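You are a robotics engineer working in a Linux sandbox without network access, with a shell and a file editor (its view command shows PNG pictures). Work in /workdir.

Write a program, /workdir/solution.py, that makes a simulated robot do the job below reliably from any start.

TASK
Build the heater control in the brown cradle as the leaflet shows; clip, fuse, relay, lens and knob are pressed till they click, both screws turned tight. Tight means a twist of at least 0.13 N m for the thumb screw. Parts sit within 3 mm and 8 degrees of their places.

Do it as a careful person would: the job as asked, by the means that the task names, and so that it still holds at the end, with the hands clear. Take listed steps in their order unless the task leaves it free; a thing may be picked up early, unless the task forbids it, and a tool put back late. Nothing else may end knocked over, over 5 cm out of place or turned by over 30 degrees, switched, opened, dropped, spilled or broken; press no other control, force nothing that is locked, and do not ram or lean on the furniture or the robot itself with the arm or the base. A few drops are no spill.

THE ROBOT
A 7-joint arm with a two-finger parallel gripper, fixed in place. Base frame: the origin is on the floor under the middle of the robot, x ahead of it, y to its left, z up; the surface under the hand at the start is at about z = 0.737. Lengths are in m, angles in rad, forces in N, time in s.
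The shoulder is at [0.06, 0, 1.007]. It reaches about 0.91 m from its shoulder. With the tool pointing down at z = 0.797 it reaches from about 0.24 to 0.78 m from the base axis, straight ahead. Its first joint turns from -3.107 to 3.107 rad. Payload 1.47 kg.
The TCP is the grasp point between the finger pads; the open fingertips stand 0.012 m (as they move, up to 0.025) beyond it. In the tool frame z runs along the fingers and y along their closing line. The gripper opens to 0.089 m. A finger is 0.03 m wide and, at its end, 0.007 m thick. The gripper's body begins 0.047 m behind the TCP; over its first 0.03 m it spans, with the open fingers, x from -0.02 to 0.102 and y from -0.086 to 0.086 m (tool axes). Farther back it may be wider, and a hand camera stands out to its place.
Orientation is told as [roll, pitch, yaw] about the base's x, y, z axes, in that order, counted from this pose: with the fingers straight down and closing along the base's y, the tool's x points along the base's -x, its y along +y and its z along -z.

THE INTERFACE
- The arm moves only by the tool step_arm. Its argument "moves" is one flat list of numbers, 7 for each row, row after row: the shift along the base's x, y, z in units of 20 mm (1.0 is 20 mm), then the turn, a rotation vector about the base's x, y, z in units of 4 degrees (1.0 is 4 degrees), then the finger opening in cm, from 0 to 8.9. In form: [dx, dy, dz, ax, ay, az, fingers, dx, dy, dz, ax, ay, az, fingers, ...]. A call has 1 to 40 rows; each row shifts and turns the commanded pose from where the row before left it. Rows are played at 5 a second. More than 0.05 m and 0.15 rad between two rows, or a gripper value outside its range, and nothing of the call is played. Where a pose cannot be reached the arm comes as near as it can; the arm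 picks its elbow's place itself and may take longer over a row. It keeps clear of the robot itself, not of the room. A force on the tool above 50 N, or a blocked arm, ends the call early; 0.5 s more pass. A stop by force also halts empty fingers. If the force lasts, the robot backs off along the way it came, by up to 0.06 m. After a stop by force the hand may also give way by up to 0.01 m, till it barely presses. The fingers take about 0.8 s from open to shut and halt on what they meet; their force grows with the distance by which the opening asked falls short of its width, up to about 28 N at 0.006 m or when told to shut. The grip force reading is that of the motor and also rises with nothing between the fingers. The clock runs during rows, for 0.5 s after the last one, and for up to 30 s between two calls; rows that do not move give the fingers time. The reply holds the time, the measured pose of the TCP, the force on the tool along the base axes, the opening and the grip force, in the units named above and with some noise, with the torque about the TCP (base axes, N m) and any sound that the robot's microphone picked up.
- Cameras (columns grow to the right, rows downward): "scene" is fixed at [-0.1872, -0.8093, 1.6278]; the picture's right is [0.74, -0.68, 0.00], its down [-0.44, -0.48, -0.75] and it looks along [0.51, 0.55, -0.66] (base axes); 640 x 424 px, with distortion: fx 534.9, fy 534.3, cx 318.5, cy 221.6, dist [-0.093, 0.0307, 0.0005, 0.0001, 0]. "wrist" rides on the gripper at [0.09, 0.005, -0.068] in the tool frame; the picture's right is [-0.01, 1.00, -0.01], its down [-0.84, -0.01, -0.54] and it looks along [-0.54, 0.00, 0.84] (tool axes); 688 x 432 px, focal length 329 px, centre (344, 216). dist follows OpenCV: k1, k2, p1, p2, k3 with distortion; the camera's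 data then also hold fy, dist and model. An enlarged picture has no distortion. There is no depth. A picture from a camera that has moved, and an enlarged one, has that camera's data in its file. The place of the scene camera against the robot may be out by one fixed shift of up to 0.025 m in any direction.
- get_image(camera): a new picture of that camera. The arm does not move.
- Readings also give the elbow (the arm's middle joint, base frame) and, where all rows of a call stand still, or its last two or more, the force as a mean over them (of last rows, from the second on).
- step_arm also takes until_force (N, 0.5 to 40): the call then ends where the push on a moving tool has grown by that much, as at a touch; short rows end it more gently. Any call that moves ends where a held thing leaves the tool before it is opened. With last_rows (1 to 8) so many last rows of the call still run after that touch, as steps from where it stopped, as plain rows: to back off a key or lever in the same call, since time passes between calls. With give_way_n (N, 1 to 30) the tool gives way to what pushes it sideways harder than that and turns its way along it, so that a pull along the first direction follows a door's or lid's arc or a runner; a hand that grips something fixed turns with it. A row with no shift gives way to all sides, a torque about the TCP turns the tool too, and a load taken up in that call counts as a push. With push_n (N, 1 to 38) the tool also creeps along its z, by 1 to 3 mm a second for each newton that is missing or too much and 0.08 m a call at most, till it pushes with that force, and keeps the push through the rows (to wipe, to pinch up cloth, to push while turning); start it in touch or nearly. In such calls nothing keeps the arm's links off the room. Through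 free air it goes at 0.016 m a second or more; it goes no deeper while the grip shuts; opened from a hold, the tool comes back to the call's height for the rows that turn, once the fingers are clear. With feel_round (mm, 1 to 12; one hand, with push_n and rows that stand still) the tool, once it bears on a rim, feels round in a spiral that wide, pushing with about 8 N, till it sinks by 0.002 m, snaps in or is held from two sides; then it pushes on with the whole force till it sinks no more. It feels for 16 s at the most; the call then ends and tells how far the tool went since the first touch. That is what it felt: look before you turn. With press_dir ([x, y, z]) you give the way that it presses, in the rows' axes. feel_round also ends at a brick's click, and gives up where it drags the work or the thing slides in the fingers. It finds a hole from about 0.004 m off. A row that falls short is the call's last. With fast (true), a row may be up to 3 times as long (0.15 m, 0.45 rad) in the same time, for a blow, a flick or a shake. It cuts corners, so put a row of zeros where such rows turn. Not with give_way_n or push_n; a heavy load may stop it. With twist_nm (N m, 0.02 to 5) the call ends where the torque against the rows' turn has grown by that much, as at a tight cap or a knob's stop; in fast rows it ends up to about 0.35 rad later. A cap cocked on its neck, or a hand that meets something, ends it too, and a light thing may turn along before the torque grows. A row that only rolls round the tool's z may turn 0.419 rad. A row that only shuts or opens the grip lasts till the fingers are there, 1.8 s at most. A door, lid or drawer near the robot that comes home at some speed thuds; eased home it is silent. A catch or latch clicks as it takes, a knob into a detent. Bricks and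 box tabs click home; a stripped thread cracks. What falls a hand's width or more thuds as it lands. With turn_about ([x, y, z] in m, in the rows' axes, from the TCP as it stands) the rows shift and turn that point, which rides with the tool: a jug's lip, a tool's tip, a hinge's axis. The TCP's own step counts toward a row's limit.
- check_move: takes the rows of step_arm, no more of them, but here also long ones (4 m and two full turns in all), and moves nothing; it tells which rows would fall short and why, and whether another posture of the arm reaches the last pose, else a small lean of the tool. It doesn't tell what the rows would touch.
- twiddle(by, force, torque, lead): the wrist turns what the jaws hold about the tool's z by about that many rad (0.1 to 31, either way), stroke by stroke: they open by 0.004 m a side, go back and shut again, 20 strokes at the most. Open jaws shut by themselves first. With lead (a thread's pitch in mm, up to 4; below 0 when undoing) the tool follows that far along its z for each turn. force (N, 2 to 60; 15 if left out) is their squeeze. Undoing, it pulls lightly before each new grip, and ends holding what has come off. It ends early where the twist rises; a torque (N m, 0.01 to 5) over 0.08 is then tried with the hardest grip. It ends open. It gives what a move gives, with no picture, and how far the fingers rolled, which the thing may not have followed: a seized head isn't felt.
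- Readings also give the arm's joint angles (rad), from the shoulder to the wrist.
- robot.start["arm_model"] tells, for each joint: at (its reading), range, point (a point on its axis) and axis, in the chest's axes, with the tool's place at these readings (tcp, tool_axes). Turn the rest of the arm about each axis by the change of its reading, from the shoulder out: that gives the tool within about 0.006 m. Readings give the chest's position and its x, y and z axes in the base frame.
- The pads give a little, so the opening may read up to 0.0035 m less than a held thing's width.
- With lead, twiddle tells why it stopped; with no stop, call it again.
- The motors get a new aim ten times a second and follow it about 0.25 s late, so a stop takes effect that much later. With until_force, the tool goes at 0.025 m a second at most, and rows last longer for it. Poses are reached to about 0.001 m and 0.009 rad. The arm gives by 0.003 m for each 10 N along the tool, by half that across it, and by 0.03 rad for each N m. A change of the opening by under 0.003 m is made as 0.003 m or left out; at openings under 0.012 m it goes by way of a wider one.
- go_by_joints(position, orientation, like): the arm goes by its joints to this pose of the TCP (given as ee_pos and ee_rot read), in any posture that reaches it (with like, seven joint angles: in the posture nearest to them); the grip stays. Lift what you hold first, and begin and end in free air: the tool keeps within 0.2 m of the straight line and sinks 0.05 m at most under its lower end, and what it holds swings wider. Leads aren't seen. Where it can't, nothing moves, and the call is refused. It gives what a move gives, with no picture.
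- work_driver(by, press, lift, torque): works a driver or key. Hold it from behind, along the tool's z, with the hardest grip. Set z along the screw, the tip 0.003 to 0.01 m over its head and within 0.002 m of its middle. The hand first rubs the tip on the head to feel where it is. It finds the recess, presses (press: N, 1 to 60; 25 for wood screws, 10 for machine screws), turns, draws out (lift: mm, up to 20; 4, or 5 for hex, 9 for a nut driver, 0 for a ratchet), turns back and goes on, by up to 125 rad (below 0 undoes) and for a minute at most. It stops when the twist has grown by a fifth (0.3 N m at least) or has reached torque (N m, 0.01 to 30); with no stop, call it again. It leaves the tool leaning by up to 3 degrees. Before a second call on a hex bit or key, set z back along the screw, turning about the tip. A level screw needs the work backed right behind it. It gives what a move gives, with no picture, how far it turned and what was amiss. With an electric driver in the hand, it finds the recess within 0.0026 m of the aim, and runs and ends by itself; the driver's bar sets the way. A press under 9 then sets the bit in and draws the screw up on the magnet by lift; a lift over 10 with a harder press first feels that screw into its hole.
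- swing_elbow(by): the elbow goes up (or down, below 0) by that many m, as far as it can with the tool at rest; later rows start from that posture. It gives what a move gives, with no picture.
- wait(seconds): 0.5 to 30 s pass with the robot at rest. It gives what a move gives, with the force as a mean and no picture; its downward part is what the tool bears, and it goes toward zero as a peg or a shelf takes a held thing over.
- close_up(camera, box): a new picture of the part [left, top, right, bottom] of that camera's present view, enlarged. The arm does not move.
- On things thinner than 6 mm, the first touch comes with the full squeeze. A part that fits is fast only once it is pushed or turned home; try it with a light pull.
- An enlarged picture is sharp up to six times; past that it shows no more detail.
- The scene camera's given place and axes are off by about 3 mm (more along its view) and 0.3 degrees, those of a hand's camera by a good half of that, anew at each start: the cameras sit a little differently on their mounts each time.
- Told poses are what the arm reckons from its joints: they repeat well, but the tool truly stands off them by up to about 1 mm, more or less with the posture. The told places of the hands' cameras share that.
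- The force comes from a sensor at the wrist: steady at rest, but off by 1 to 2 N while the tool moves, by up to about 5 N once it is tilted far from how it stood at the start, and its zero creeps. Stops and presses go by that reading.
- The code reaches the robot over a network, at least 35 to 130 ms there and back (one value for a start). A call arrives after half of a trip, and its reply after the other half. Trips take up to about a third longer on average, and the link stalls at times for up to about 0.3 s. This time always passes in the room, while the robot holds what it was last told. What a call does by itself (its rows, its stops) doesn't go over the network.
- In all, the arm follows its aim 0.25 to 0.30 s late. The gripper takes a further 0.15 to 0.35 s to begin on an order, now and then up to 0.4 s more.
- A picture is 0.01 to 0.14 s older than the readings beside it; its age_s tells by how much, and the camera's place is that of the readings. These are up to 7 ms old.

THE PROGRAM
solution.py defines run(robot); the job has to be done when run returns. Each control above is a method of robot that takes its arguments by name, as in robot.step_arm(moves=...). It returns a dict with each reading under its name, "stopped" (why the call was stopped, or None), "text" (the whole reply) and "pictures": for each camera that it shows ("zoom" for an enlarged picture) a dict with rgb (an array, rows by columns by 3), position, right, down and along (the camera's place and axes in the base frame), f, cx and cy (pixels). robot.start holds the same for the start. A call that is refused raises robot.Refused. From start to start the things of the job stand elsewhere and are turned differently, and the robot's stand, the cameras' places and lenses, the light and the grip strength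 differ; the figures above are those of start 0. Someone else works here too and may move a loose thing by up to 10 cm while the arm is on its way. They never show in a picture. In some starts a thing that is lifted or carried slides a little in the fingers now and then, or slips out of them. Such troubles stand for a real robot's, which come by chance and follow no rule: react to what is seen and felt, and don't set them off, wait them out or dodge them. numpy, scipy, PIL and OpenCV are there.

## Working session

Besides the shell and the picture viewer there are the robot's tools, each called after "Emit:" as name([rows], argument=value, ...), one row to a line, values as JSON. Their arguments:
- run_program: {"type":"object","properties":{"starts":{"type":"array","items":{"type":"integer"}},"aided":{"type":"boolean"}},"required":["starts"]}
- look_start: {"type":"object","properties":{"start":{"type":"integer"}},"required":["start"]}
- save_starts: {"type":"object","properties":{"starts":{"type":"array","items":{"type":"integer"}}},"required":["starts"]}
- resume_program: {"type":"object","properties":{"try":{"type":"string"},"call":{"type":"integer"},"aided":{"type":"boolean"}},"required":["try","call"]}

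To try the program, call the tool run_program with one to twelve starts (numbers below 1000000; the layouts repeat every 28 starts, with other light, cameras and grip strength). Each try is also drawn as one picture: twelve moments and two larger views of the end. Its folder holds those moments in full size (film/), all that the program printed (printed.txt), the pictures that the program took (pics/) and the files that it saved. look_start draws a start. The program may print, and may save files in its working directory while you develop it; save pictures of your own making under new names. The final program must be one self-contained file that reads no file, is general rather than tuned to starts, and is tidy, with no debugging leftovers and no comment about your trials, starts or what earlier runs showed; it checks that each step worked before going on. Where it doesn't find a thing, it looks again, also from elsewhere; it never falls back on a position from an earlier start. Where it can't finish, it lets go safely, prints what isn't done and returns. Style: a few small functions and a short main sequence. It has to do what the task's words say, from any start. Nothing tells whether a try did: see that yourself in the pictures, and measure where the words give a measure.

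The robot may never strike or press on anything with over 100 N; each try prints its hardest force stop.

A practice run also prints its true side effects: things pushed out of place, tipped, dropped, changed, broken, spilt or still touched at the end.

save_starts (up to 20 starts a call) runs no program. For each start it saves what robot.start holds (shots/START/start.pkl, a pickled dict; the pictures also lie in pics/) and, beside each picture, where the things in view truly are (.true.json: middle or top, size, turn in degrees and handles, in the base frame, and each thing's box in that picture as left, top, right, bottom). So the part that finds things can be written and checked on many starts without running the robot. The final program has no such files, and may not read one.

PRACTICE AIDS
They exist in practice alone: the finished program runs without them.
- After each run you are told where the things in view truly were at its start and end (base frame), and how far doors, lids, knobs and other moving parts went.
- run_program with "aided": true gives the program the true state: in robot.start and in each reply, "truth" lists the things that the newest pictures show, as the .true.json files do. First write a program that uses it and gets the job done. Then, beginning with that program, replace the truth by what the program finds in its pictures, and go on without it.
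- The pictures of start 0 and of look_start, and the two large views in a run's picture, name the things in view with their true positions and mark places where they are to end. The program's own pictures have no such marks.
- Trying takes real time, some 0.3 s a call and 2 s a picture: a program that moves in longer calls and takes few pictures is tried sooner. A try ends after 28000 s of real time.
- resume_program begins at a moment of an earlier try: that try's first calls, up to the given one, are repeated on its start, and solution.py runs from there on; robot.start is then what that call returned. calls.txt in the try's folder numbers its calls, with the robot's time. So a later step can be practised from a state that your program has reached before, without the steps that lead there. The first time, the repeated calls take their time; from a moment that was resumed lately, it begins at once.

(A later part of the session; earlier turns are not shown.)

```bash
cd /workdir/dev && cat src/h_grip.py src/j_main.py
```

```text
# ---------------------------------------------------------------- choosing how to take a part

MARGINS = {3.0: 0.0, 1.5: 0.1, 0.5: 0.25}       # room round the fingers, and the cost of having no more
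LEANS = 0, -5, 10, -10, -15, 20, -20, -25, 30, -30, 40, 50, 60


@dataclass
class Station:
    """A pose of a part at which the hand takes it or lets it go."""
    cost: float
    pose: np.ndarray
    lift: float         # how much higher than wished the hand must be there
    opening: float
    twist: float


@dataclass
class Grip:
    merit: float
    in_hand: np.ndarray
    width: float
    start: Station
    goal: Station


def alike_poses(kind, pose):
    return [pose @ turn(yaw * Z) for yaw in range(0, 360, 360 // kind.alike)]


def levelled(kind, pose):
    """The nearest pose in which a part of this kind rests on level ground."""
    up = pose[2, :3]
    if kind.jaws:
        rests = X, Y, Z, -X, -Y, -Z
    else:
        rests = apply(turn(heading(up) * Z), [Z, *kind.ups])
    return pose @ tipped(max(rests, key=up.dot), up)


def upright(thing):
    return thing.pose[2, 2] > 0.9


def jaw_face(bench, thing, way):
    """The width that jaws closing along `way` meet, and points 1 mm apart on the face that they bear on."""
    kind, shape = thing.kind, thing.shape
    width, depth, bottom, top = bench.scale * np.array(kind.hold)
    middle, size = (bottom + top) / 2 * Z, np.array([width, depth, top - bottom])
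    whole = way[2] or kind.jaws and np.abs(np.dot(kind.jaws, way)).max() < 0.9
    if whole:
        middle, size = shape.middle, shape.high - shape.low
    across = X if way[2] else np.cross(way, Z)
    axes = np.array([across, np.cross(way, across)])
    sides = length(axes * size) * (bool(kind.jaws or way[2]), 1)
    face = middle + grid(*(spaced(-side / 2, side / 2, 1) for side in sides)).reshape(-1, 2) @ axes
    end = way * (size / 2 - 0.5)
    return length(way * size), face[shape.contains(face + end) & shape.contains(face - end)] if whole else face


def wished_hold(pose, way, width, face, lean, offset):
    """The part's pose in the hand when the fingers reach as far down its face as is useful."""
    placed, facing = apply(pose, face), heading(pose[:3, :3] @ way) - 90
    over_bottom = 15 * abs(np.sin(np.radians(lean))) if pose[2, 2] > 0.9 else -7
    height = max(placed[:, 2].min() + over_bottom, placed[:, 2].max() - 13)
    tool = shift(*placed.mean(0)[:2], height) @ turn(facing * Z) @ shift(offset) @ hand_turn(0, lean)
    return shift(z=fingertip(width)) @ inverse(tool) @ pose


def roomiest(bench, relief, poses, in_hand, width, twist, steepest=71):
    """The best of a part's poses for the hand that holds it, or None if it can be at none of them."""
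    stations = []
    for pose in poses:
        tool = pose @ inverse(in_hand)
        lean = facing_and_lean(tool)[1]
        if abs(tool[2, 1]) > 0.05 or not max(-34, -steepest) < lean < steepest or not bench.arm.reaches(tool):
            continue
        _, bend, new_twist = bench.arm.posture(tool)
        for margin, cost in MARGINS.items():
            opening = width + 2 * margin + 2.2
            lift = max(0, relief.lift(bench.hand(width, opening, margin), tool))
            cost += lift / 10 + abs(new_twist - twist) / 2000 + max(0, 50 - bend) / 300 + max(0, lean - 60) / 50
            stations.append(Station(cost, pose, lift, opening, new_twist))
            if not lift:
                break
    return min(stations, key=lambda station: station.cost, default=None)


def tried_grip(bench, relief, starts, goals, in_hand, width, face, steepest):
    """The grip that is nearest to the wished one and leaves the hand clear at both ends, or None."""
    start = roomiest(bench, relief, starts, in_hand, width, bench.arm.wrist_turn(bench.arm.aim))
    if start is None or start.lift > 14:
        return None
    in_hand = in_hand @ shift(*(-start.lift * start.pose[2, :3]))
    goal = roomiest(bench, relief, goals, in_hand, width, start.twist, steepest)
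    if goal is None:
        return None
    in_hand = in_hand @ shift(*(-goal.lift * goal.pose[2, :3]))
    if relief.lift(bench.hand(width, start.opening, 0.5), start.pose @ inverse(in_hand)) > 0.01:
        return None
    ridge = np.linalg.matrix_rank(face - face[0], 0.1) == 1
    x, _, z = apply(in_hand, face).T
    borne = (np.abs(x) < 15 - 4 * ridge) & (z < fingertip(width) - ridge)
    bearing = min(1, borne.sum() / min(0.8 * len(face), 10 if ridge else 140))
    costs = start.cost + goal.cost - (start.lift + goal.lift) / 10
    return Grip(bearing - costs, in_hand, width, start, goal) if bearing > 0.14 else None


def plan_grip(bench, thing, goals, steepest=71, pose=None):
    """The best grip by which a part can be taken from where it lies to one of the goals, or None."""
    kind, relief, best = thing.kind, bench.relief(thing), None
    pose = levelled(kind, thing.pose if pose is None else pose)
    if pose[2, 2] > 0.9:
        starts = alike_poses(kind, pose)
        ways = [apply(turn(yaw * Z), Y) for yaw in range(0, 360 // kind.alike, 90 if kind.jaws else 20)]
    else:
        starts, ways = [pose], [way for way in (X, Y, Z, -X, -Y, -Z) if abs(way @ pose[2, :3]) < 0.1]
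    options = sorted((abs(lean) / 100 + abs(offset) / 70 + 0.3 * abs(way[2]), lean, offset, i)
                     for lean in LEANS for offset in range(-12, 13, 3) for i, way in enumerate(ways))
    faces = [jaw_face(bench, thing, way) for way in ways]
    for cost, lean, offset, i in options:
        if best and 1 - cost < best.merit + 0.02:
            break
        if faces[i][0] < 75:
            in_hand = wished_hold(pose, ways[i], *faces[i], lean, offset)
            grip = tried_grip(bench, relief, starts, goals, in_hand, *faces[i], steepest)
            if grip and (best is None or grip.merit - cost > best.merit):
                grip.merit, best = grip.merit - cost, grip
    return best


def free_places(bench, thing, up):
    """For each of a few clear and handy spots on the bench, the poses in which a part could be left there."""
    spots = apply(bench.frame, grid(*(np.arange(low + 60, high - 60, 20) for low, high in bench.AREA), 0).reshape(-1, 3))
    spots = spots[np.abs(length((spots - bench.arm.shoulder)[:, :2]) - 500) < 130]
    others = np.vstack([apply(other.pose, other.shape.edges[::4, :3]) for other in bench.things if other is not thing])
    room = KDTree(others[:, :2]).query(spots[:, :2])[0]
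    merit = np.minimum(room, thing.shape.radius + 60) - length(spots - thing.middle) / 10
    rest, relief, outline = thing.shape.lying(tipped(up, Z)), bench.relief(thing), thing.shape.room(10)
    for _ in range(8):
        spot = spots[merit.argmax()]
        merit[length(spots - spot) < 50] = -np.inf
        poses = [shift(*spot) @ turn(yaw * Z) @ rest for yaw in range(0, 360, 30)]
        yield [pose for pose in poses if relief.under(apply(pose, outline)).max() < bench.level + 1]


def grip_to_stand(bench, thing, pose):
    """A grip that tips a lying part so far that it settles on its foot, or stands it in the rack if it has
    no foot to speak of. A part that is on its head is laid down first."""
    up, shape = levelled(thing.kind, pose)[2, :3], thing.shape
    if up[2] < -0.9:
        goals = sum(itertools.islice(free_places(bench, thing, min(thing.kind.ups, key=lambda up: abs(up[2]))), 3), [])
    elif thing.name in ("screw", "plunger"):
        goals = [shift(z=6) @ goal for hole in bench.rack_poses(thing.name) for goal in alike_poses(thing.kind, hole)]
    else:
        slope = (shape.solids[0].corners @ up).max() / shape.high[2]
        goals = sum(itertools.islice(free_places(bench, thing, unit(Z + min(slope, 0.35) * up)), 3), [])
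    relief, outline = bench.relief(thing), shape.hull(-1)
    return plan_grip(bench, thing, [goal for goal in goals if relief.lift(outline, goal) < 1], pose=pose)


def grips_aside(bench, thing):
    """Grips that move a part, lying as it does, to clear spots and turn it in various ways."""
    for poses in free_places(bench, thing, levelled(thing.kind, thing.pose)[2, :3]):
        while grip := plan_grip(bench, thing, poses):
            yield grip
            poses = [pose for pose in poses if angle(pose, grip.goal.pose) > 40]


def grip_for_another(bench, thing, next_grip=lambda pose: True):
    """A grip that moves a part to a pose from which next_grip(pose) finds a way on, or None."""
    return next((grip for grip in itertools.islice(grips_aside(bench, thing), 10) if next_grip(grip.goal.pose)), None)


# ---------------------------------------------------------------- the job

def locate(bench, name):
    """A loose part of this kind, looked for again if none is known."""
    survey(bench, lambda: bench.loose(name), [bench.last_seen[name]] if name in bench.last_seen else [])
    if not bench.loose(name):
        raise Trouble(f"no {name} is to be seen")
    return min(bench.loose(name), key=lambda thing: length(thing.middle - bench.arm.aim[:3, 3]) - 500 * upright(thing))


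def make_room(bench, thing):
    """Deals with a part that cannot be gripped where it lies: moves its neighbour, or else drags the part."""
    outline = KDTree(apply(thing.pose, thing.shape.room(0)))
    for other in bench.loose():
        if other is not thing and outline.query(apply(other.pose, other.shape.room(0)))[0].min() < 22:
            other = examine(bench, other)
            if grip := grip_for_another(bench, other):
                return carry_aside(bench, other, grip)
    drag(bench, thing)


def move_on(bench, thing, grip):
    show('aside', thing, grip)  #DEV
    if grip:
        carry_aside(bench, thing, grip)
    else:
        make_room(bench, thing)


def stand_up(bench, thing):
    """Stands a part on its foot, or first lays it where a sounder grip can do that."""
    def sound(least, pose):
        grip = grip_to_stand(bench, thing, pose)
        return grip if grip and grip.merit > least else None

    grips = (sound(least, thing.pose) or grip_for_another(bench, thing, functools.partial(sound, least))
             for least in (-0.15, -0.5, -np.inf))
    move_on(bench, thing, next(filter(None, grips), None))


def advance(bench, seat):
    """Takes a part one move nearer to its seat; tells whether it is there."""
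    strays = [thing for thing in bench.loose() if thing.shape.radius < 50 and thing.name != seat.name
              and np.all(np.abs(apply(inverse(bench.frame), thing.middle)[:2]) < bench.things[0].shape.high[:2])]
    thing, goal = examine(bench, strays[0] if strays else locate(bench, seat.name)), bench.seat_pose(seat)

    def grip_to_fit(pose):
        return plan_grip(bench, thing, alike_poses(thing.kind, goal), 32 if thing.shape.radius > 50 else 12, pose)

    if strays or thing.kind.marks and not thing.read and not read_marks(bench, thing):
        move_on(bench, thing, grip_for_another(bench, thing))
    elif not upright(thing):
        stand_up(bench, thing)
    elif thing.name != "screw" and sits(thing, goal, 4):
        secure(bench, thing, goal)
        thing.pose, thing.fixed = goal, True
    elif grip := grip_to_fit(thing.pose):
        show('grip', thing, grip)  #DEV
        install(bench, thing, grip, seat)
        thing.pose, thing.fixed = goal, True
    else:
        move_on(bench, thing, grip_for_another(bench, thing, grip_to_fit))
    return thing.fixed


def fit_part(bench, seat):
    bench.arm.clicked = False
    for _ in range(14):
        try:
            free_hand(bench)
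            if advance(bench, seat):
                return
        except Trouble as trouble:
            print(f"{seat.name}: {trouble}")
            patience(trouble)  #DEV
        save(bench, f'during {seat.name}')  #DEV
    raise Trouble(f"the {seat.name} could not be fitted")


def withdraw(arm, bench):
    """Puts down what is still held and takes the hand well clear."""
    if bench:
        with contextlib.suppress(Trouble):
            free_hand(bench)
    inward = heading(arm.shoulder - arm.aim[:3, 3])
    place = arm.shoulder - 450 * apply(turn(inward * Z), X)
    arm.rise(80, 20)
    arm.follow(arm.sweep(arm.aim, shift(*place[:2], BENCH_HEIGHT + 330) @ hand_turn(facing_and_lean(arm.aim)[0])))


def run(robot):
    arm, bench, fitted = Arm(robot), None, 0
    try:
        bench = meet_bench(arm)
        survey(bench, lambda: len(bench.things) == len(STEPS) + 3)
        for seat in STEPS:
            fit_part(bench, seat)
            fitted += 1
    except Trouble as trouble:
        print(f"Stopped, as {trouble}. Not fitted: {', '.join(seat.name for seat in STEPS[fitted:])}.")
    withdraw(arm, bench)
```

```bash
cd /workdir/dev && cat src/i_handle.py; cat src/c_vision.py
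```

```text
# ---------------------------------------------------------------- handling parts

def settle(arm, goal):
    """Comes down to a pose till the hand is as near to it as the joints' friction allows."""
    for _ in range(4):
        carefully(arm.follow([*between(arm.aim, shift(z=4) @ goal, 5), shift(z=2) @ goal, goal], until_force=6))
        log('  settle', (arm.pose - goal)[:3, 3], rotation_vector(inverse(goal) @ arm.pose))  #DEV
        if length((arm.pose - goal)[:2, 3]) < 0.4:
            return


def take(bench, thing, grip):
    """Looks at a part once more from over it, and picks it up."""
    arm, shape, tool = bench.arm, thing.shape, grip.start.pose @ inverse(grip.in_hand)
    thing.pose = thing.pose @ inverse(levelled(thing.kind, thing.pose)) @ grip.start.pose
    above = shift(z=bench.relief().lift(bench.hand(0, grip.start.opening, 3), tool) + 4)
    arm.opening = grip.start.opening
    travel(bench, shift(z=12) @ above @ tool)
    views = [bench.screened(arm.view(thing.middle, shape.radius + 5), thing)]
    tilt = 0.1 if bench.height(thing) < 3 else 2
    thing.pose = refine(views, shape, thing.pose, (2, 2, 0.02, tilt, tilt, 4), (3, 2, 1.5, 1, 0.6, 0.4))
    log(' take', thing.name, views[0].number, agreement(views, shape, thing.pose), 'foot', bench.height(thing), thing.pose[2, :3], apply(thing.pose - grip.start.pose, shape.middle))  #DEV
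    if agreement(views, shape, thing.pose) < 0.35:
        raise Trouble(f"the {thing.name} has moved")
    tool = levelled(thing.kind, thing.pose) @ inverse(grip.in_hand)
    if grip.start.opening < grip.width + 6:
        settle(arm, above @ tool)
    else:
        arm.move(above @ tool, 8)
    arm.move(inverse(above) @ arm.aim, 4, until_force=4)
    if arm.pose[2, 3] > tool[2, 3] + 2:
        raise Trouble(f"the fingers met something by the {thing.name}")
    arm.set_fingers(0)
    log(' shut', arm.width, grip.width, (inverse(arm.pose) @ tool)[:3, 3], arm.force)  #DEV
    if abs(arm.width + 1 - grip.width) > 3:
        arm.set_fingers(grip.start.opening)
        raise Trouble(f"the jaws missed the {thing.name}")
    bench.held, bench.grip = thing, grip
    bench.in_hand = shift(*(inverse(arm.pose) @ tool)[:3, 3] * (1, 0, 1)) @ grip.in_hand
    bench.in_hand = seen_hold(bench, (1, 0.5, 0.02, 0.15, 0.3, 0.3))
    carefully(arm.rise(above[2, 3] + 6, 6))


def carefully(stopped):
    if stopped:
        raise Trouble(f"the arm stopped: {stopped}")


def seen_hold(bench, spread):
    """The held part's pose in the hand; it may be off by `spread`: ahead, sideways, up, and about these."""
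    arm, thing = bench.arm, bench.held
    thing.pose = arm.pose @ bench.in_hand
    views = [bench.screened(arm.view(thing.middle, thing.shape.radius + 6), thing)]
    seen = refine(views, thing.shape, thing.pose, spread, (2.5, 2, 1.5, 1, 0.6, 0.4, 0.3),
                  turn(facing_and_lean(arm.pose)[0] * Z))
    log(' hold', thing.name, views[0].number, agreement(views, thing.shape, seen), (hand_turn(facing_and_lean(arm.pose)[0]))[:3, :3].T @ (apply(seen, thing.shape.middle) - thing.middle), rotation_vector(inverse(arm.pose) @ seen @ inverse(bench.in_hand)), arm.width)  #DEV
    if agreement(views, thing.shape, seen) < 0.3 or arm.width < bench.grip.width - 4:
        raise Trouble(f"the {thing.name} has slipped")
    thing.pose = seen
    if thing.name == "knob" and upright(thing):
        with contextlib.suppress(Trouble):
            read_pointer(views[0], thing)
    return inverse(arm.pose) @ thing.pose


def check_hold(bench):
    """Takes note if the held part has slid in the fingers."""
    seen = seen_hold(bench, (0.03, 0.3, 3, 0.15, 4, 0.3))
    gaps = length(apply(seen - bench.in_hand, bench.held.shape.corners))
    if gaps.mean() > 0.9 or angle(seen, bench.in_hand) > 3:
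        bench.in_hand = seen


def true_goal(bench, goal, hosts):
    """A pose on other things, corrected by where the camera sees them from here."""
    view, change, depth = bench.arm.view(goal[:3, 3], 35 + bench.held.shape.radius), np.eye(4), 0.03
    for host in (bench.named(name)[0] for name in hosts):
        views = [bench.screened(view, host)]
        seen = refine(views, host.shape, change @ host.pose, (1, 1, depth, 0.1, 0.1, 1), (2, 1.5, 1, 0.7, 0.5, 0.3))
        log(' host', host.name, view.number, agreement(views, host.shape, seen), bench.frame[:3, :3].T @ (seen @ inverse(host.pose) @ goal - goal)[:3, 3], rotation_vector(inverse(host.pose) @ seen))  #DEV
        if agreement(views, host.shape, seen) > 0.3:
            change, depth = seen @ inverse(host.pose), 0.02
    return change @ goal


def bring(bench, goal, hosts=()):
    """Carries the held part to just over a pose; returns the pose as measured from there."""
    arm, thing = bench.arm, bench.held
    above = shift(z=max(0, bench.relief().lift(thing.shape.room(2), goal)) + 2.5)
    if thing.name == "cover" and hosts:
        travel(bench, shift(*(25 * Z - 70 * bench.frame[:3, 1])) @ above @ goal @ inverse(bench.in_hand))
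        thing.pose = arm.pose @ bench.in_hand
        goal, hosts = true_goal(bench, goal, hosts), ()
    travel(bench, shift(z=6) @ above @ goal @ inverse(bench.in_hand))
    check_hold(bench)
    if hosts:
        goal = true_goal(bench, goal, hosts)
    settle(arm, above @ goal @ inverse(bench.in_hand))
    return goal


def misfit(bench, goal):
    """How far the held part is from a pose, along the cradle's axes."""
    return bench.frame[:3, :3].T @ (bench.arm.pose @ bench.in_hand - goal)[:3, 3]


def let_go(bench, pose):
    arm, thing = bench.arm, bench.held
    arm.set_fingers(bench.grip.goal.opening)
    thing.pose, bench.held = pose, None
    arm.rise(bench.relief().lift(bench.load(), arm.aim) + 14, 6)


def insert(bench, goal, hosts, proud, force):
    """Brings the held part to a pose, measuring anew if it does not go in; returns the pose as measured."""
    for attempts in (range(6), [0, *range(6, 13)], range(13)):
        seen = bring(bench, goal, hosts)
        if feel_in(bench, seen, attempts, proud, force):
            return seen
    raise Trouble(f"the {bench.held.name} does not go in")


def carry_aside(bench, thing, grip):
    take(bench, thing, grip)
    if apply(grip.goal.pose, thing.shape.corners)[:, 2].min() > bench.level + 3:
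        insert(bench, grip.goal.pose, ("rack",), 1.2, 3)
        let_go(bench, shift(z=-6) @ grip.goal.pose)
    else:
        put_down(bench, grip.goal.pose)


def put_down(bench, pose):
    """Leaves the held part on the bench."""
    thing = bench.held
    travel(bench, shift(z=12) @ pose @ inverse(bench.in_hand))
    bench.arm.rise(-14, 1.5, until_force=3)
    log(' put', misfit(bench, pose), bench.arm.force)  #DEV
    rest = levelled(thing.kind, pose)
    let_go(bench, shift(z=bench.level - apply(rest, thing.shape.corners)[:, 2].min()) @ rest)


def free_hand(bench):
    """After a trouble: puts down the part that is held, or notes where it has left the jaws."""
    arm, thing = bench.arm, bench.held
    if thing is None:
        return
    thing.pose = arm.pose @ bench.in_hand
    if arm.width < 2:
        thing.pose = shift(z=bench.relief().lift(thing.shape.hull(-2), thing.pose)) @ thing.pose
        bench.held, thing.read = None, False
        return
    stations = (roomiest(bench, bench.relief(), poses, bench.grip.in_hand, arm.width, arm.wrist_turn(arm.aim))
                for poses in free_places(bench, thing, bench.grip.start.pose[2, :3]))
    bench.grip.goal = next(filter(None, stations), bench.grip.start)
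    put_down(bench, bench.grip.goal.pose)


def feel_in(bench, goal, attempts, proud, force):
    """Lowers the held part to less than `proud` over its place; where it meets a rim it tries beside that spot."""
    arm = bench.arm
    for attempt in attempts:
        aside = apply(turn(137.5 * attempt * Z), 0.7 * np.sqrt(max(0, attempt - 1)) * X)
        tool = shift(*aside) @ goal @ inverse(bench.in_hand)
        if attempt:
            over = shift(z=misfit(bench, goal)[2] + 2) @ tool
            arm.follow([shift(z=3) @ arm.aim, shift(z=2) @ over, over])
        arm.move(shift(z=-1.5) @ tool, 1.5, until_force=force)
        log(' down', attempt, misfit(bench, goal), arm.force)  #DEV
        if arm.width < bench.grip.width - 4:
            raise Trouble(f"the {bench.held.name} has slipped")
        if misfit(bench, goal)[2] < proud:
            return True
    return False


def press_home(bench, thing):
    """Presses on a part with the shut fingers, harder and harder, till it clicks or has sunk to its place."""
    arm = bench.arm
    tool = shift(*thing.pose[:3, 3]) @ hand_turn(facing_and_lean(arm.aim)[0])
    tool = shift(z=bench.relief().lift(bench.hand(0, 0, 0), tool)) @ tool

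    def home(proud):
        return arm.clicked if thing.kind.clicks else arm.pose[2, 3] < tool[2, 3] + proud

    arm.set_fingers(0)
    travel(bench, shift(z=14) @ tool)
    settle(arm, shift(z=7) @ tool)
    arm.move(shift(z=-2) @ tool, 2, until_force=4)
    log(' touch', (arm.pose - tool)[:3, 3])  #DEV
    touch, started = arm.aim, arm.pose[2, 3] < tool[2, 3] + 5
    while started and not home(0.4) and arm.force[2] < 39 and arm.aim[2, 3] > touch[2, 3] - 30:
        arm.move(shift(*(0.12 * arm.force[:2]), -2) @ arm.aim)
    log(' press', arm.clicked, (arm.pose - tool)[:3, 3], arm.force, (arm.aim - touch)[:3, 3])  #DEV
    done = home(1.5)
    arm.follow([*between(arm.aim, touch, 4), *between(touch, shift(z=20) @ touch, 8)])
    return done


def tighten(arm):
    """Turns the held screw till the twist has risen to well over what counts as tight."""
    for _ in range(6):
        reply = arm.call("twiddle", by=12, lead=1.0, torque=0.17, force=15)
        arm.aim = arm.pose
        log(' twiddle', arm.pose[:3, 3], arm.force, arm.width, reply['text'].split('fingers rolled')[1].replace('\n', ' ')[:250])  #DEV
        if "rose to the torque" in reply["text"]:
            return True
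    return False


def sits(thing, goal, proud=3):
    """Whether a part is within the leaflet's tolerance of a pose, or at most `proud` over it."""
    gap = apply(thing.pose - goal, thing.shape.middle)
    turned = min(angle(thing.pose, pose) for pose in alike_poses(thing.kind, goal))
    if length(gap) < 20: log(' seat', thing.name, gap, turned)  #DEV
    return length(gap[:2]) < 3 and gap[2] < proud and turned < (14 if thing.kind.alike > 4 else 7)


def secure(bench, thing, goal, proud=True):
    """Presses a part that is in its seat home if it needs that, and checks that it sits there."""
    thing.pose = goal
    if proud and not any(press_home(bench, thing) for _ in range(2)):
        raise Trouble(f"the {thing.name} does not go home")
    seen = still_there(bench, bench.arm.view(thing.middle, thing.shape.radius + 8), thing) and sits(thing, goal)
    if not (seen or thing.kind.clicks):
        raise Trouble(f"the {thing.name} does not sit in its place")


def install(bench, thing, grip, seat):
    arm, screw = bench.arm, thing.name == "screw"
    take(bench, thing, grip)
    arm.clicked = False
    goal = insert(bench, grip.goal.pose, seat.hosts, 6.3 if screw else 3.2, 10)
    DEV['goal'] = goal; save(bench, f'in {thing.name}')  #DEV
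    done = tighten(arm) if screw else arm.clicked if thing.kind.clicks else misfit(bench, goal)[2] < 1
    let_go(bench, goal)
    if not screw:
        secure(bench, thing, goal, not done)
    elif not done:
        raise Trouble("the screw does not come tight")


def drag(bench, thing):
    """Draws a part over the bench with the fingertips, toward the robot if that way is clear."""
    arm, others = bench.arm, bench.relief(thing)
    inward, outline = heading(arm.shoulder - thing.middle), apply(thing.pose, thing.shape.room(3))
    opening = 20.0 * (thing.shape.radius > 50)
    hand = bench.hand(opening, opening, 0)
    for aside, reach, lean, facing in itertools.product((0, 25, -25, 50, -50, 90, -90, 135, -135, 180), (130, 70),
                                                        (0, 15, 25, 35, 45), (0, 45, -45, 90, -90)):
        way = apply(turn((inward + aside) * Z), reach * X)
        if others.under(outline + np.linspace(0.1 * way, way, 20)[:, None]).max() > bench.level + 1:
            continue
        tool = shift(*thing.middle) @ hand_turn(inward + facing, lean) @ shift(15 * np.sign(lean), 0, -fingertip(opening))
        tool = shift(z=bench.relief().lift(hand, tool)) @ tool
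        if all(arm.reaches(pose) and others.lift(hand, pose) < -3 for pose in between(tool, shift(*way) @ tool, 5)):
            arm.opening = opening
            travel(bench, shift(z=12) @ tool)
            arm.rise(-20, 2, until_force=2)
            arm.rise(-2.5)
            log(' drag', thing.name, aside, reach, lean, facing, (arm.pose - tool)[:3, 3], arm.force)  #DEV
            arm.move(shift(*way) @ arm.aim, 4, until_force=12)
            log(' dragged', (arm.pose - tool)[:3, 3], arm.force)  #DEV
            thing.pose = shift(*(arm.pose - tool)[:2, 3]) @ thing.pose
            arm.rise(30)
            return
    raise Trouble(f"the {thing.name} cannot be gripped")


# ---------------------------------------------------------------- fitting shapes to pictures

class View:
    """A picture, the pose of its camera, and the (shape, pose) pairs that may hide things in it."""

    def __init__(self, picture, pose, screens=()):
        self.rgb = picture["rgb"]
        self.focal, self.centre = picture["f"], np.array([picture["cx"], picture["cy"]]) - 0.5
        self.size = np.array(self.rgb.shape[1::-1])
        self.pose, self.screens = pose, list(screens)
        self.tone = np.log(self.rgb.astype(np.float32) + 25)
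        self.blurs = {}

    @property
    def eye(self):
        return self.pose[:3, 3]

    def blurred(self, sigma):
        sigma = round(2 * sigma) / 2
        if sigma not in self.blurs:
            self.blurs[sigma] = cv2.GaussianBlur(self.tone, (0, 0), sigma)
        return self.blurs[sigma]

    def pixels(self, local):
        return self.focal * local[..., :2] / np.maximum(local[..., 2:], 1) + self.centre

    def project(self, points):
        return self.pixels(apply(inverse(self.pose), points))

    def rays(self, pixels):
        flat = (np.asarray(pixels, float) - self.centre) / self.focal
        return flat @ self.pose[:3, :2].T + self.pose[:3, 2]

    def on_level(self, pixels, height):
        rays = self.rays(pixels)
        return self.eye + rays * (height - self.eye[2]) / np.minimum(rays[..., 2:], -1e-3)

    def frames(self, pixels, margin=3):
        return np.all((pixels > margin) & (pixels < self.size - 1 - margin), axis=-1)

    def sees(self, points):
        seen = self.frames(self.project(points))
        for shape, pose in self.screens:
            back = inverse(pose)
            seen &= ~shape.hides(apply(back, self.eye), apply(back, points), 1.5)
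        return seen

    def contour(self, shape, pose):
        """The visible edge points of a shape, with their pixels, normals there and weights."""
        points, tangents, weights = shape.contour(apply(inverse(pose), self.eye))
        placed = apply(pose, points)
        pixels = self.project(placed)
        along = (self.project(apply(pose, points + 0.1 * tangents)) - pixels) * 10
        foreshortening = length(along) * length(placed - self.eye) / self.focal
        seen = self.sees(placed) & (foreshortening > 0.2)
        normals = unit(along) @ [[0, 1], [-1, 0]]
        return points[seen], pixels[seen], normals[seen], (weights * np.minimum(foreshortening, 1))[seen]

    def silhouette(self, shape, pose):
        return filled([self.project(apply(pose, solid.corners)) for solid in shape.solids], self.size)

    def zoom(self, point):
        """Pixels per mm at a point."""
        return self.focal / max(apply(inverse(self.pose), point)[2], 1)


def sample(image, pixels):
    grid = np.asarray(pixels, np.float32)
    return cv2.remap(image, grid, None, cv2.INTER_LINEAR, borderMode=cv2.BORDER_REPLICATE)


def filled(outlines, size):
    """A mask of the convex hulls of several sets of pixels."""
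    mask = np.zeros(size[::-1], np.uint8)
    for pixels in outlines:
        cv2.fillConvexPoly(mask, cv2.convexHull(np.int32(np.clip(pixels, -8000, 8000) * 4)), 1, shift=2)
    return mask


def disc(radius):
    return cv2.getStructuringElement(cv2.MORPH_ELLIPSE, (2 * round(radius) + 1,) * 2)


def nearest_edges(view, pixels, normals, reach):
    """How many pixels along each normal the picture has an edge, and how distinct it is (0 to 1)."""
    step = max(0.7, reach / 10)
    image = view.blurred(max(1.0, step))
    offsets = np.arange(-12, 13) * step
    lines = pixels[:, None] + offsets[:, None] * normals[:, None]
    aside = 2 * step * (normals @ [[0, 1], [-1, 0]])[:, None]
    left, middle, right = (sample(image, lines + k * aside) for k in (-1, 0, 1))
    across = length(np.gradient(left + middle + right, axis=1)) / 3 * max(1.0, step) / step
    strength = np.maximum(across - length(right - left) / 4, 0)
    peak = (across[:, 1:-1] >= across[:, :-2]) & (across[:, 1:-1] > across[:, 2:])
    distinct = peak * (strength ** 2 / (strength ** 2 + 0.02 ** 2))[:, 1:-1]
    merit = distinct * strength[:, 1:-1] ** 0.3 * np.exp(-(offsets[1:-1] / reach) ** 2)
    rows, best = np.arange(len(pixels)), merit.argmax(1)
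    before, at, after = (across[rows, best + k] for k in range(3))
    fraction = np.clip((before - after) / (2 * (before - 2 * at + after) - 1e-9), -0.5, 0.5)
    return offsets[best + 1] + fraction * step, distinct[rows, best]


def fit(views, shape, arrange, spread, reaches):
    """The parameters for which arrange(parameters), a pose for each view, lays the shape on the
    pictures' edges. `spread` is how far each parameter is expected to be from zero."""
    values, stiffness = np.zeros(len(spread)), 1 / np.square(spread)
    for reach in reaches:
        poses = arrange(values)
        varied = [arrange(values + 1e-3 * step) for step in np.eye(len(values))]
        rows = [edge_equations(view, shape, poses[i], [other[i] for other in varied], reach)
                for i, view in enumerate(views)]
        weights, gaps, slopes = np.split(np.vstack(rows), [1, 2], axis=1)
        change = np.zeros(len(values))
        for attempt in range(6):
            softness = reach / (3 if attempt else 1)
            trust = 15 * weights / (1 + ((gaps - slopes @ change[:, None]) / softness) ** 2) ** 1.5
            change = np.linalg.solve(slopes.T @ (trust * slopes) + np.diag(stiffness),
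                                     slopes.T @ (trust * gaps)[:, 0] - stiffness * values)
        values += change
    return values


def edge_equations(view, shape, pose, varied, reach):
    """For each contour point: its weight, its gap to the picture's edge, and how parameters move it."""
    points, pixels, normals, weights = view.contour(shape, pose)
    if not len(points):
        return np.zeros((0, 2 + len(varied)))
    zoom = view.zoom(apply(pose, points.mean(0)))
    gaps, distinct = nearest_edges(view, pixels, normals, max(2.0, reach * zoom))
    slopes = [dot(view.project(apply(other, points)) - pixels, normals) / zoom / 1e-3 for other in varied]
    return np.column_stack([weights * distinct, gaps / zoom, *slopes])


def refine(views, shape, pose, spread=(3, 3, 1, 0.2, 0.2, 8), reaches=(2, 1.5, 1, 0.6, 0.4), axes=np.eye(4)):
    """The pose that suits the pictures best; `spread` is in mm and degrees along `axes`."""
    pivot = shift(*(apply(pose, shape.middle) - axes[:3, 3])) @ axes
    step = fit(views, shape, lambda s: [nudged(pose, s, pivot)] * len(views), spread, reaches)
    return nudged(pose, step, pivot)


def support(views, shape, pose):
    """The length of contour that lies on edges in the pictures, and the length that is in view."""
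    found = total = 0.0
    for view in views:
        points, pixels, normals, weights = view.contour(shape, pose)
        if len(points):
            tolerance = 0.8 + 0.25 * view.zoom(apply(pose, points.mean(0)))
            gaps, distinct = nearest_edges(view, pixels, normals, 1.5 * tolerance)
            glaring = sample(view.rgb, [pixels - 3 * normals, pixels + 3 * normals]).mean(2).min(0) > 228
            weights = weights * np.where(glaring, 0.25, 1)
            found += (weights * distinct) @ np.exp(-(gaps / tolerance) ** 4)
            total += weights.sum()
    return found, total


def agreement(views, shape, pose):
    found, total = support(views, shape, pose)
    return found / (total + 3)
```

```bash
cd /workdir/dev && cat lg tx sv.py; ./lg 032_start5 50 | head -70
```

```text
#!/bin/bash
# lg RUN [from-call] [exclude-regex]
awk -v f=${2:-0} '{n=substr($1,2)+0; if ($1 ~ /^\[/ && n>=f) print}' /workdir/runs/$1/log.txt | grep -Ev "${3:-SAVE|identify}" | sed -E 's/^\[([0-9]+) t[0-9]+ c[0-9]+ r[0-9]+\]/\1/; s/ +/ /g; s/\[ /[/g; s/ \]/]/g; s/([ \[-])0\./\1./g' | cut -c1-200
#!/bin/bash
awk -v a=$2 -v b=$3 '/^=== /{n=$2; if(n>=a&&n<=b) printf "\n"} n>=a&&n<=b && !/chest|joints allow|^elbow|wrist_torque/ {printf "%s ", $0}' /workdir/runs/$1/text.txt | sed -E 's/ee_//g; s/joint angles/q/; s/ft_force/F/; s/grip_width/w/; s/finger_force/ff/; s/, / /g; s/step_arm//; s/; the commanded pose now.*//' | cut -c1-${4:-330}; echo
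"""sv.py RUN call[:name,name] ... : montage of the program's pictures with the known things drawn"""
from lib import *
r=Run(sys.argv[1]); ims=[]
for a in sys.argv[2:]:
    n,_,names=a.partition(':'); n=int(n); v=r.view(n); b=r.bench(n)
    im=draw(v,[(t.shape,t.pose) for t in b.things if t.name in names.split(',')])
    cv2.putText(im,str(n),(5,20),0,.6,(0,255,255),2); ims.append(im)
while len(ims)%2 and len(ims)>1: ims.append(0*ims[0])
h,w=ims[0].shape[:2]; ims=[cv2.resize(i,(w,h)) for i in ims]
cv2.imwrite('/workdir/pics/m.png',ims[0] if len(ims)==1 else np.vstack([np.hstack(ims[i:i+2]) for i in range(0,len(ims),2)]))
58 rack 54 [np.float64(0.54), np.float64(0.34)] [251.17 -75.21 -.02] [.01 . -.29]
74 FOUND 20 of 20 ['relay', 'screw', 'fuse', 'screw', 'clip']
76 there chassis 76 .85 .92
76 grip chassis merit .51 w 62.2 mid [1.5 . 11.8] | f/l [-111. 10.] lift 3.6 gap 8 tw -50 | f/l [-89. 10.] lift 4.0 gap 8 tw -111
78 take chassis 78 .88 foot -2.53 [. -. 1.] [.72 -.28 -.]
81 shut 62.0 62.25 [.22 -.41 .15] [-.8 .2 -.2]
82 hold chassis 82 .86 [.19 -.07 -.02] [.03 .08 -.04] 62.0
85 hold chassis 85 .85 [-.14 .18 -.2] [.02 .12 .1] 62.0
86 host cradle 86 .43 [-.01 -.48 .] [-. . -.15]
87 settle [-.85 -.07 -.28] [-.13 .28 -.1]
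88 settle [.25 .03 .32] [.2 -.12 .01]
89 down 0 [.04 -.01 2.16] [-1.3 .1 .1]
94 settle [.07 .55 -.16] [-.17 -.17 -.02]
95 settle [.37 .25 -.06] [.11 .23 -.02]
96 settle [.27 .25 -.16] [.11 .23 -.02]
97 touch [-.23 -.05 -1.66]
97 press False [-.23 -.05 -1.66] [-.1 .1 .2] [. . .]
99 there chassis 99 .89 .94
99 seat chassis [.09 .1 -1.68] .09
101 grip block merit .18 w 45.1 mid [6. . 27.3] | f/l [-95. -.] lift .7 gap 8 tw -56 | f/l [-89. -.] lift 9.7 gap 8 tw -87
103 take block 103 .71 foot -.01 [-. . 1.] [.11 .82 -.]
106 shut .0 45.08 [-.83 -.23 1.64] [-1. .4 3.3]
107 TROUBLE the jaws missed the block
109 grip block merit .19 w 45.1 mid [6. . 27.3] | f/l [-95. -.] lift .7 gap 8 tw -57 | f/l [-89. -.] lift 9.7 gap 8 tw -87
111 take block 111 .69 foot -.01 [-. . 1.] [-.1 1.46 -.]
114 shut .0 45.08 [-.35 .17 1.44] [-.6 . 3.3]
115 TROUBLE the jaws missed the block
117 grip block merit .19 w 45.1 mid [6. . 27.3] | f/l [-94. -.] lift .7 gap 8 tw -56 | f/l [-89. -.] lift 9.7 gap 8 tw -87
119 take block 119 .65 foot -.01 [-. . 1.] [.1 1.42 -.]
122 shut .0 45.08 [-.8 .31 1.64] [-1. .9 2.7]
123 TROUBLE the jaws missed the block
125 grip block merit .20 w 45.1 mid [6. . 27.3] | f/l [-94. -.] lift .7 gap 8 tw -58 | f/l [-89. -.] lift 9.7 gap 8 tw -87
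127 take block 127 .62 foot -.01 [-. -. 1.] [-.04 1.64 -.]
130 shut .0 45.08 [-.96 .07 1.44] [-1.1 .2 3.7]
131 TROUBLE the jaws missed the block
133 grip block merit .20 w 45.1 mid [6. . 27.3] | f/l [-95. -.] lift .7 gap 8 tw -57 | f/l [-89. -.] lift 9.7 gap 8 tw -87
135 take block 135 .62 foot -.01 [-. -. 1.] [-.3 1.75 -.]
138 shut .0 45.08 [-.08 .2 1.54] [-.5 -.1 3.]
139 TROUBLE the jaws missed the block
141 grip block merit .20 w 45.1 mid [6. . 27.3] | f/l [-95. -.] lift .7 gap 8 tw -58 | f/l [-89. -.] lift 9.7 gap 8 tw -87
143 take block 143 .63 foot -.01 [-. -. 1.] [-.57 1.57 -.]
146 shut .0 45.08 [.04 -.7 1.74] [. -.1 3.]
147 TROUBLE the jaws missed the block
147 Traceback (most recent call last):
```

```bash
cd /workdir/dev && ./lg 032_start5 0 | head -30; cat ../runs/032_start5/printed.txt | head; ls ../runs/032_start5; cat src/f_setup.py; python3 sv.py 032_start5 86:cradle 99:chassis,cradle 101:block 103:block
```

```text
28 cal [.23 -.4 -.45 -.06 -.11 .05 1.12 .43 -1. -4.48 -.16 -.04 .04] [.66 .8 .77 .77 .71 .72 .67 .82 .85 .83 .53 .71]
58 rack 54 [np.float64(0.54), np.float64(0.34)] [251.17 -75.21 -.02] [.01 . -.29]
74 FOUND 20 of 20 ['relay', 'screw', 'fuse', 'screw', 'clip']
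76 there chassis 76 .85 .92
76 grip chassis merit .51 w 62.2 mid [1.5 . 11.8] | f/l [-111. 10.] lift 3.6 gap 8 tw -50 | f/l [-89. 10.] lift 4.0 gap 8 tw -111
78 take chassis 78 .88 foot -2.53 [. -. 1.] [.72 -.28 -.]
81 shut 62.0 62.25 [.22 -.41 .15] [-.8 .2 -.2]
82 hold chassis 82 .86 [.19 -.07 -.02] [.03 .08 -.04] 62.0
85 hold chassis 85 .85 [-.14 .18 -.2] [.02 .12 .1] 62.0
86 host cradle 86 .43 [-.01 -.48 .] [-. . -.15]
87 settle [-.85 -.07 -.28] [-.13 .28 -.1]
88 settle [.25 .03 .32] [.2 -.12 .01]
89 down 0 [.04 -.01 2.16] [-1.3 .1 .1]
94 settle [.07 .55 -.16] [-.17 -.17 -.02]
95 settle [.37 .25 -.06] [.11 .23 -.02]
96 settle [.27 .25 -.16] [.11 .23 -.02]
97 touch [-.23 -.05 -1.66]
97 press False [-.23 -.05 -1.66] [-.1 .1 .2] [. . .]
99 there chassis 99 .89 .94
99 seat chassis [.09 .1 -1.68] .09
101 grip block merit .18 w 45.1 mid [6. . 27.3] | f/l [-95. -.] lift .7 gap 8 tw -56 | f/l [-89. -.] lift 9.7 gap 8 tw -87
103 take block 103 .71 foot -.01 [-. . 1.] [.11 .82 -.]
106 shut .0 45.08 [-.83 -.23 1.64] [-1. .4 3.3]
107 TROUBLE the jaws missed the block
109 grip block merit .19 w 45.1 mid [6. . 27.3] | f/l [-95. -.] lift .7 gap 8 tw -57 | f/l [-89. -.] lift 9.7 gap 8 tw -87
111 take block 111 .69 foot -.01 [-. . 1.] [-.1 1.46 -.]
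114 shut .0 45.08 [-.35 .17 1.44] [-.6 . 3.3]
115 TROUBLE the jaws missed the block
117 grip block merit .19 w 45.1 mid [6. . 27.3] | f/l [-94. -.] lift .7 gap 8 tw -56 | f/l [-89. -.] lift 9.7 gap 8 tw -87
119 take block 119 .65 foot -.01 [-. . 1.] [.1 1.42 -.]
block: the jaws missed the block
block: the jaws missed the block
block: the jaws missed the block
block: the jaws missed the block
block: the jaws missed the block
block: the jaws missed the block
<run_path>.Trouble: the jaws missed the block
calls.txt
film
film.png
log.txt
pics
printed.txt
solution.py
states.pkl
text.txt
views.pkl


# ---------------------------------------------------------------- getting to know the bench

BENCH_HEIGHT = 740.0


def brown_boards(view):
    """Rough poses, scaled to size, of the reddish patches that could be the cradle."""
    tone = view.blurred(1.0)
    for redness in (0.1, 0.2, 0.0, 0.3):
        mask = cv2.morphologyEx(np.uint8(tone[..., 0] - tone[..., 1] > redness), cv2.MORPH_OPEN, disc(3))
        for outline in cv2.findContours(mask, cv2.RETR_EXTERNAL, cv2.CHAIN_APPROX_SIMPLE)[0]:
            middle, sides, slant = cv2.minAreaRect(np.float32(view.on_level(outline[:, 0], BENCH_HEIGHT + 12)[:, :2]))
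            if 190 < max(sides) < 300 and 65 < min(sides) < 130:
                for yaw in (0, 180) if sides[0] > sides[1] else (90, 270):
                    yield shift(*middle, BENCH_HEIGHT) @ turn((slant + yaw) * Z) @ scaled(max(sides) / 233)


def cradle_in(view):
    """The cradle's pose, scaled to its size, if the picture shows it with its white dot."""
    shape = Shape(CRADLE)
    dot_and_rim = shape.solids[1].corners.mean(0) + [[0 * Y, 20 * Y]]
    for rough in brown_boards(view):
        def arrange(values):
            return [rough @ shift(*values[:2]) @ turn(values[2] * Z) @ scaled(1 + values[3] / 100)]

        pose, = arrange(fit([view], shape, arrange, (10, 10, 5, 5), (10, 8, 6, 4, 3, 2)))
        white, brown = sample(view.tone[..., 2], view.project(apply(pose, dot_and_rim)))[0]
        if agreement([view], shape, pose) > 0.55 and white > brown + 0.4:
            return pose
    return None


def find_cradle(arm):
    """Looks down from high up, farther and farther to either side, till the cradle shows."""
    arm.opening = 20.0
    arm.rise(max(0, BENCH_HEIGHT + 370 - arm.aim[2, 3]), 30)
    twist = 110 * np.sign(arm.wrist_turn(arm.aim))
    for distance, azimuth in itertools.product((500, 380), (0, 20, 40, 60, -20, -40, 90, -70)):
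        place = arm.shoulder + distance * apply(turn(azimuth * Z), X)
        goal = shift(*place[:2], BENCH_HEIGHT + 370) @ hand_turn(azimuth + 180 - twist, 22)
        arm.follow([*arm.sweep(arm.aim, goal), goal])
        pose = cradle_in(arm.view())
        if pose is not None:
            yield pose


def cradle_views(arm, rough):
    """Steep and slanting pictures of both ends of the cradle, from three sides each."""
    for end, twists in ((-70, (60, 180, 300)), (70, (300, 180, 60))):
        point = apply(rough, (end, 0, 12))
        for facing in heading(point - arm.shoulder) + np.array(twists):
            for goal in (arm.viewpoint(point, facing, 20, 8, 200), shift(*(point + 90 * Z)) @ hand_turn(facing)):
                above = shift(z=max(0, arm.aim[2, 3] - goal[2, 3])) @ goal
                arm.follow([*arm.sweep(arm.aim, above), *between(above, goal), goal])
                yield arm.view(point, 60)


def calibrate(arm, rough):
    """Measures the cradle, the kit's scale and the camera's true place on the hand; None if they don't fit."""
    views, shape = list(cradle_views(arm, rough)), Shape(CRADLE)

    def cradle(values):
        return nudged(rough, values, shift(*rough[:3, 3])) @ scaled(1 + values[6] / 100)

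    def correction(values):
        return shift(*values[7:10]) @ turn(values[10:])

    def arrange(values):
        return [view.pose @ inverse(view.pose @ correction(values)) @ cradle(values) for view in views]

    values = fit(views, shape, arrange, (10, 10, 10, 0.1, 0.1, 5, 4, 2, 2, 3, 0.1, 0.1, 0.1),
                 (10, 8, 6, 4, 3, 2, 1.5, 1, 0.6, 0.4, 0.3))
    quality = [agreement([view], shape, pose) for view, pose in zip(views, arrange(values))]
    log('cal', values, np.array(quality))  #DEV
    if np.median(quality) < 0.55:
        return None
    arm.correction = correction(values)
    arm.lens.pose = arm.lens.pose @ arm.correction
    pose = cradle(values)
    return Bench(arm, shift(*pose[:3, 3]) @ turn(heading(pose[:3, 0]) * Z), length(pose[:3, 0]))


def leaflet_in(bench, view):
    """The leaflet, placed by the edge on which it stands."""
    cells = grid(range(-450, 450, 2), range(60, 500, 2), 0)[:, :, 0]
    tone = sample(view.tone[..., 0], view.project(apply(bench.frame, cells)))
    bright = np.uint8(tone > (np.median(tone[:, :40]) + np.percentile(tone, 92)) / 2)
    card = cv2.morphologyEx(cv2.morphologyEx(bright, cv2.MORPH_CLOSE, disc(3)), cv2.MORPH_OPEN, disc(2))
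    outline = max(cv2.findContours(card, cv2.RETR_EXTERNAL, cv2.CHAIN_APPROX_NONE)[0], key=cv2.contourArea)
    points = cells[outline[:, 0, 1], outline[:, 0, 0]]

    def front(yaw, depth):
        turned = apply(turn(-yaw * Z), points)
        return turned[turned[:, 1] < np.percentile(turned[:, 1], 6) + depth]

    yaw = max(np.arange(-45, 45, 0.5), key=lambda yaw: len(front(yaw, 2.5)))
    edge = front(yaw, 8)
    left, right = edge[:, 0].min(), edge[:, 0].max()
    pose = bench.frame @ turn(yaw * Z) @ shift((left + right) / 2, np.median(edge[:, 1]))
    return Thing("leaflet", Shape(LEAFLET, (right - left) / 400), pose, fixed=True)


def find_leaflet(bench):
    """Adds the leaflet to the bench, so that the hand keeps clear of it."""
    arm = bench.arm
    arm.opening = 20.0
    arm.rise(bench.level + 370 - arm.aim[2, 3], 40)
    for twist in (50, -50, 0):
        goal = shift(*apply(bench.frame, (0, 0, 370))) @ hand_turn(heading(-bench.frame[:3, 1]) + twist, 42)
        arm.follow([*arm.sweep(arm.aim, goal), goal])
        leaflet = leaflet_in(bench, arm.view())
        if 330 < 2 * leaflet.shape.high[0] < 540:
            bench.things.append(leaflet)
            return
    raise Trouble("the leaflet is not to be seen")


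def meet_bench(arm):
    for rough in find_cradle(arm):
        bench = calibrate(arm, rough)
        if bench:
            find_leaflet(bench)
            return bench
        arm.rise(240, 30)
    raise Trouble("the cradle is not to be seen")
```

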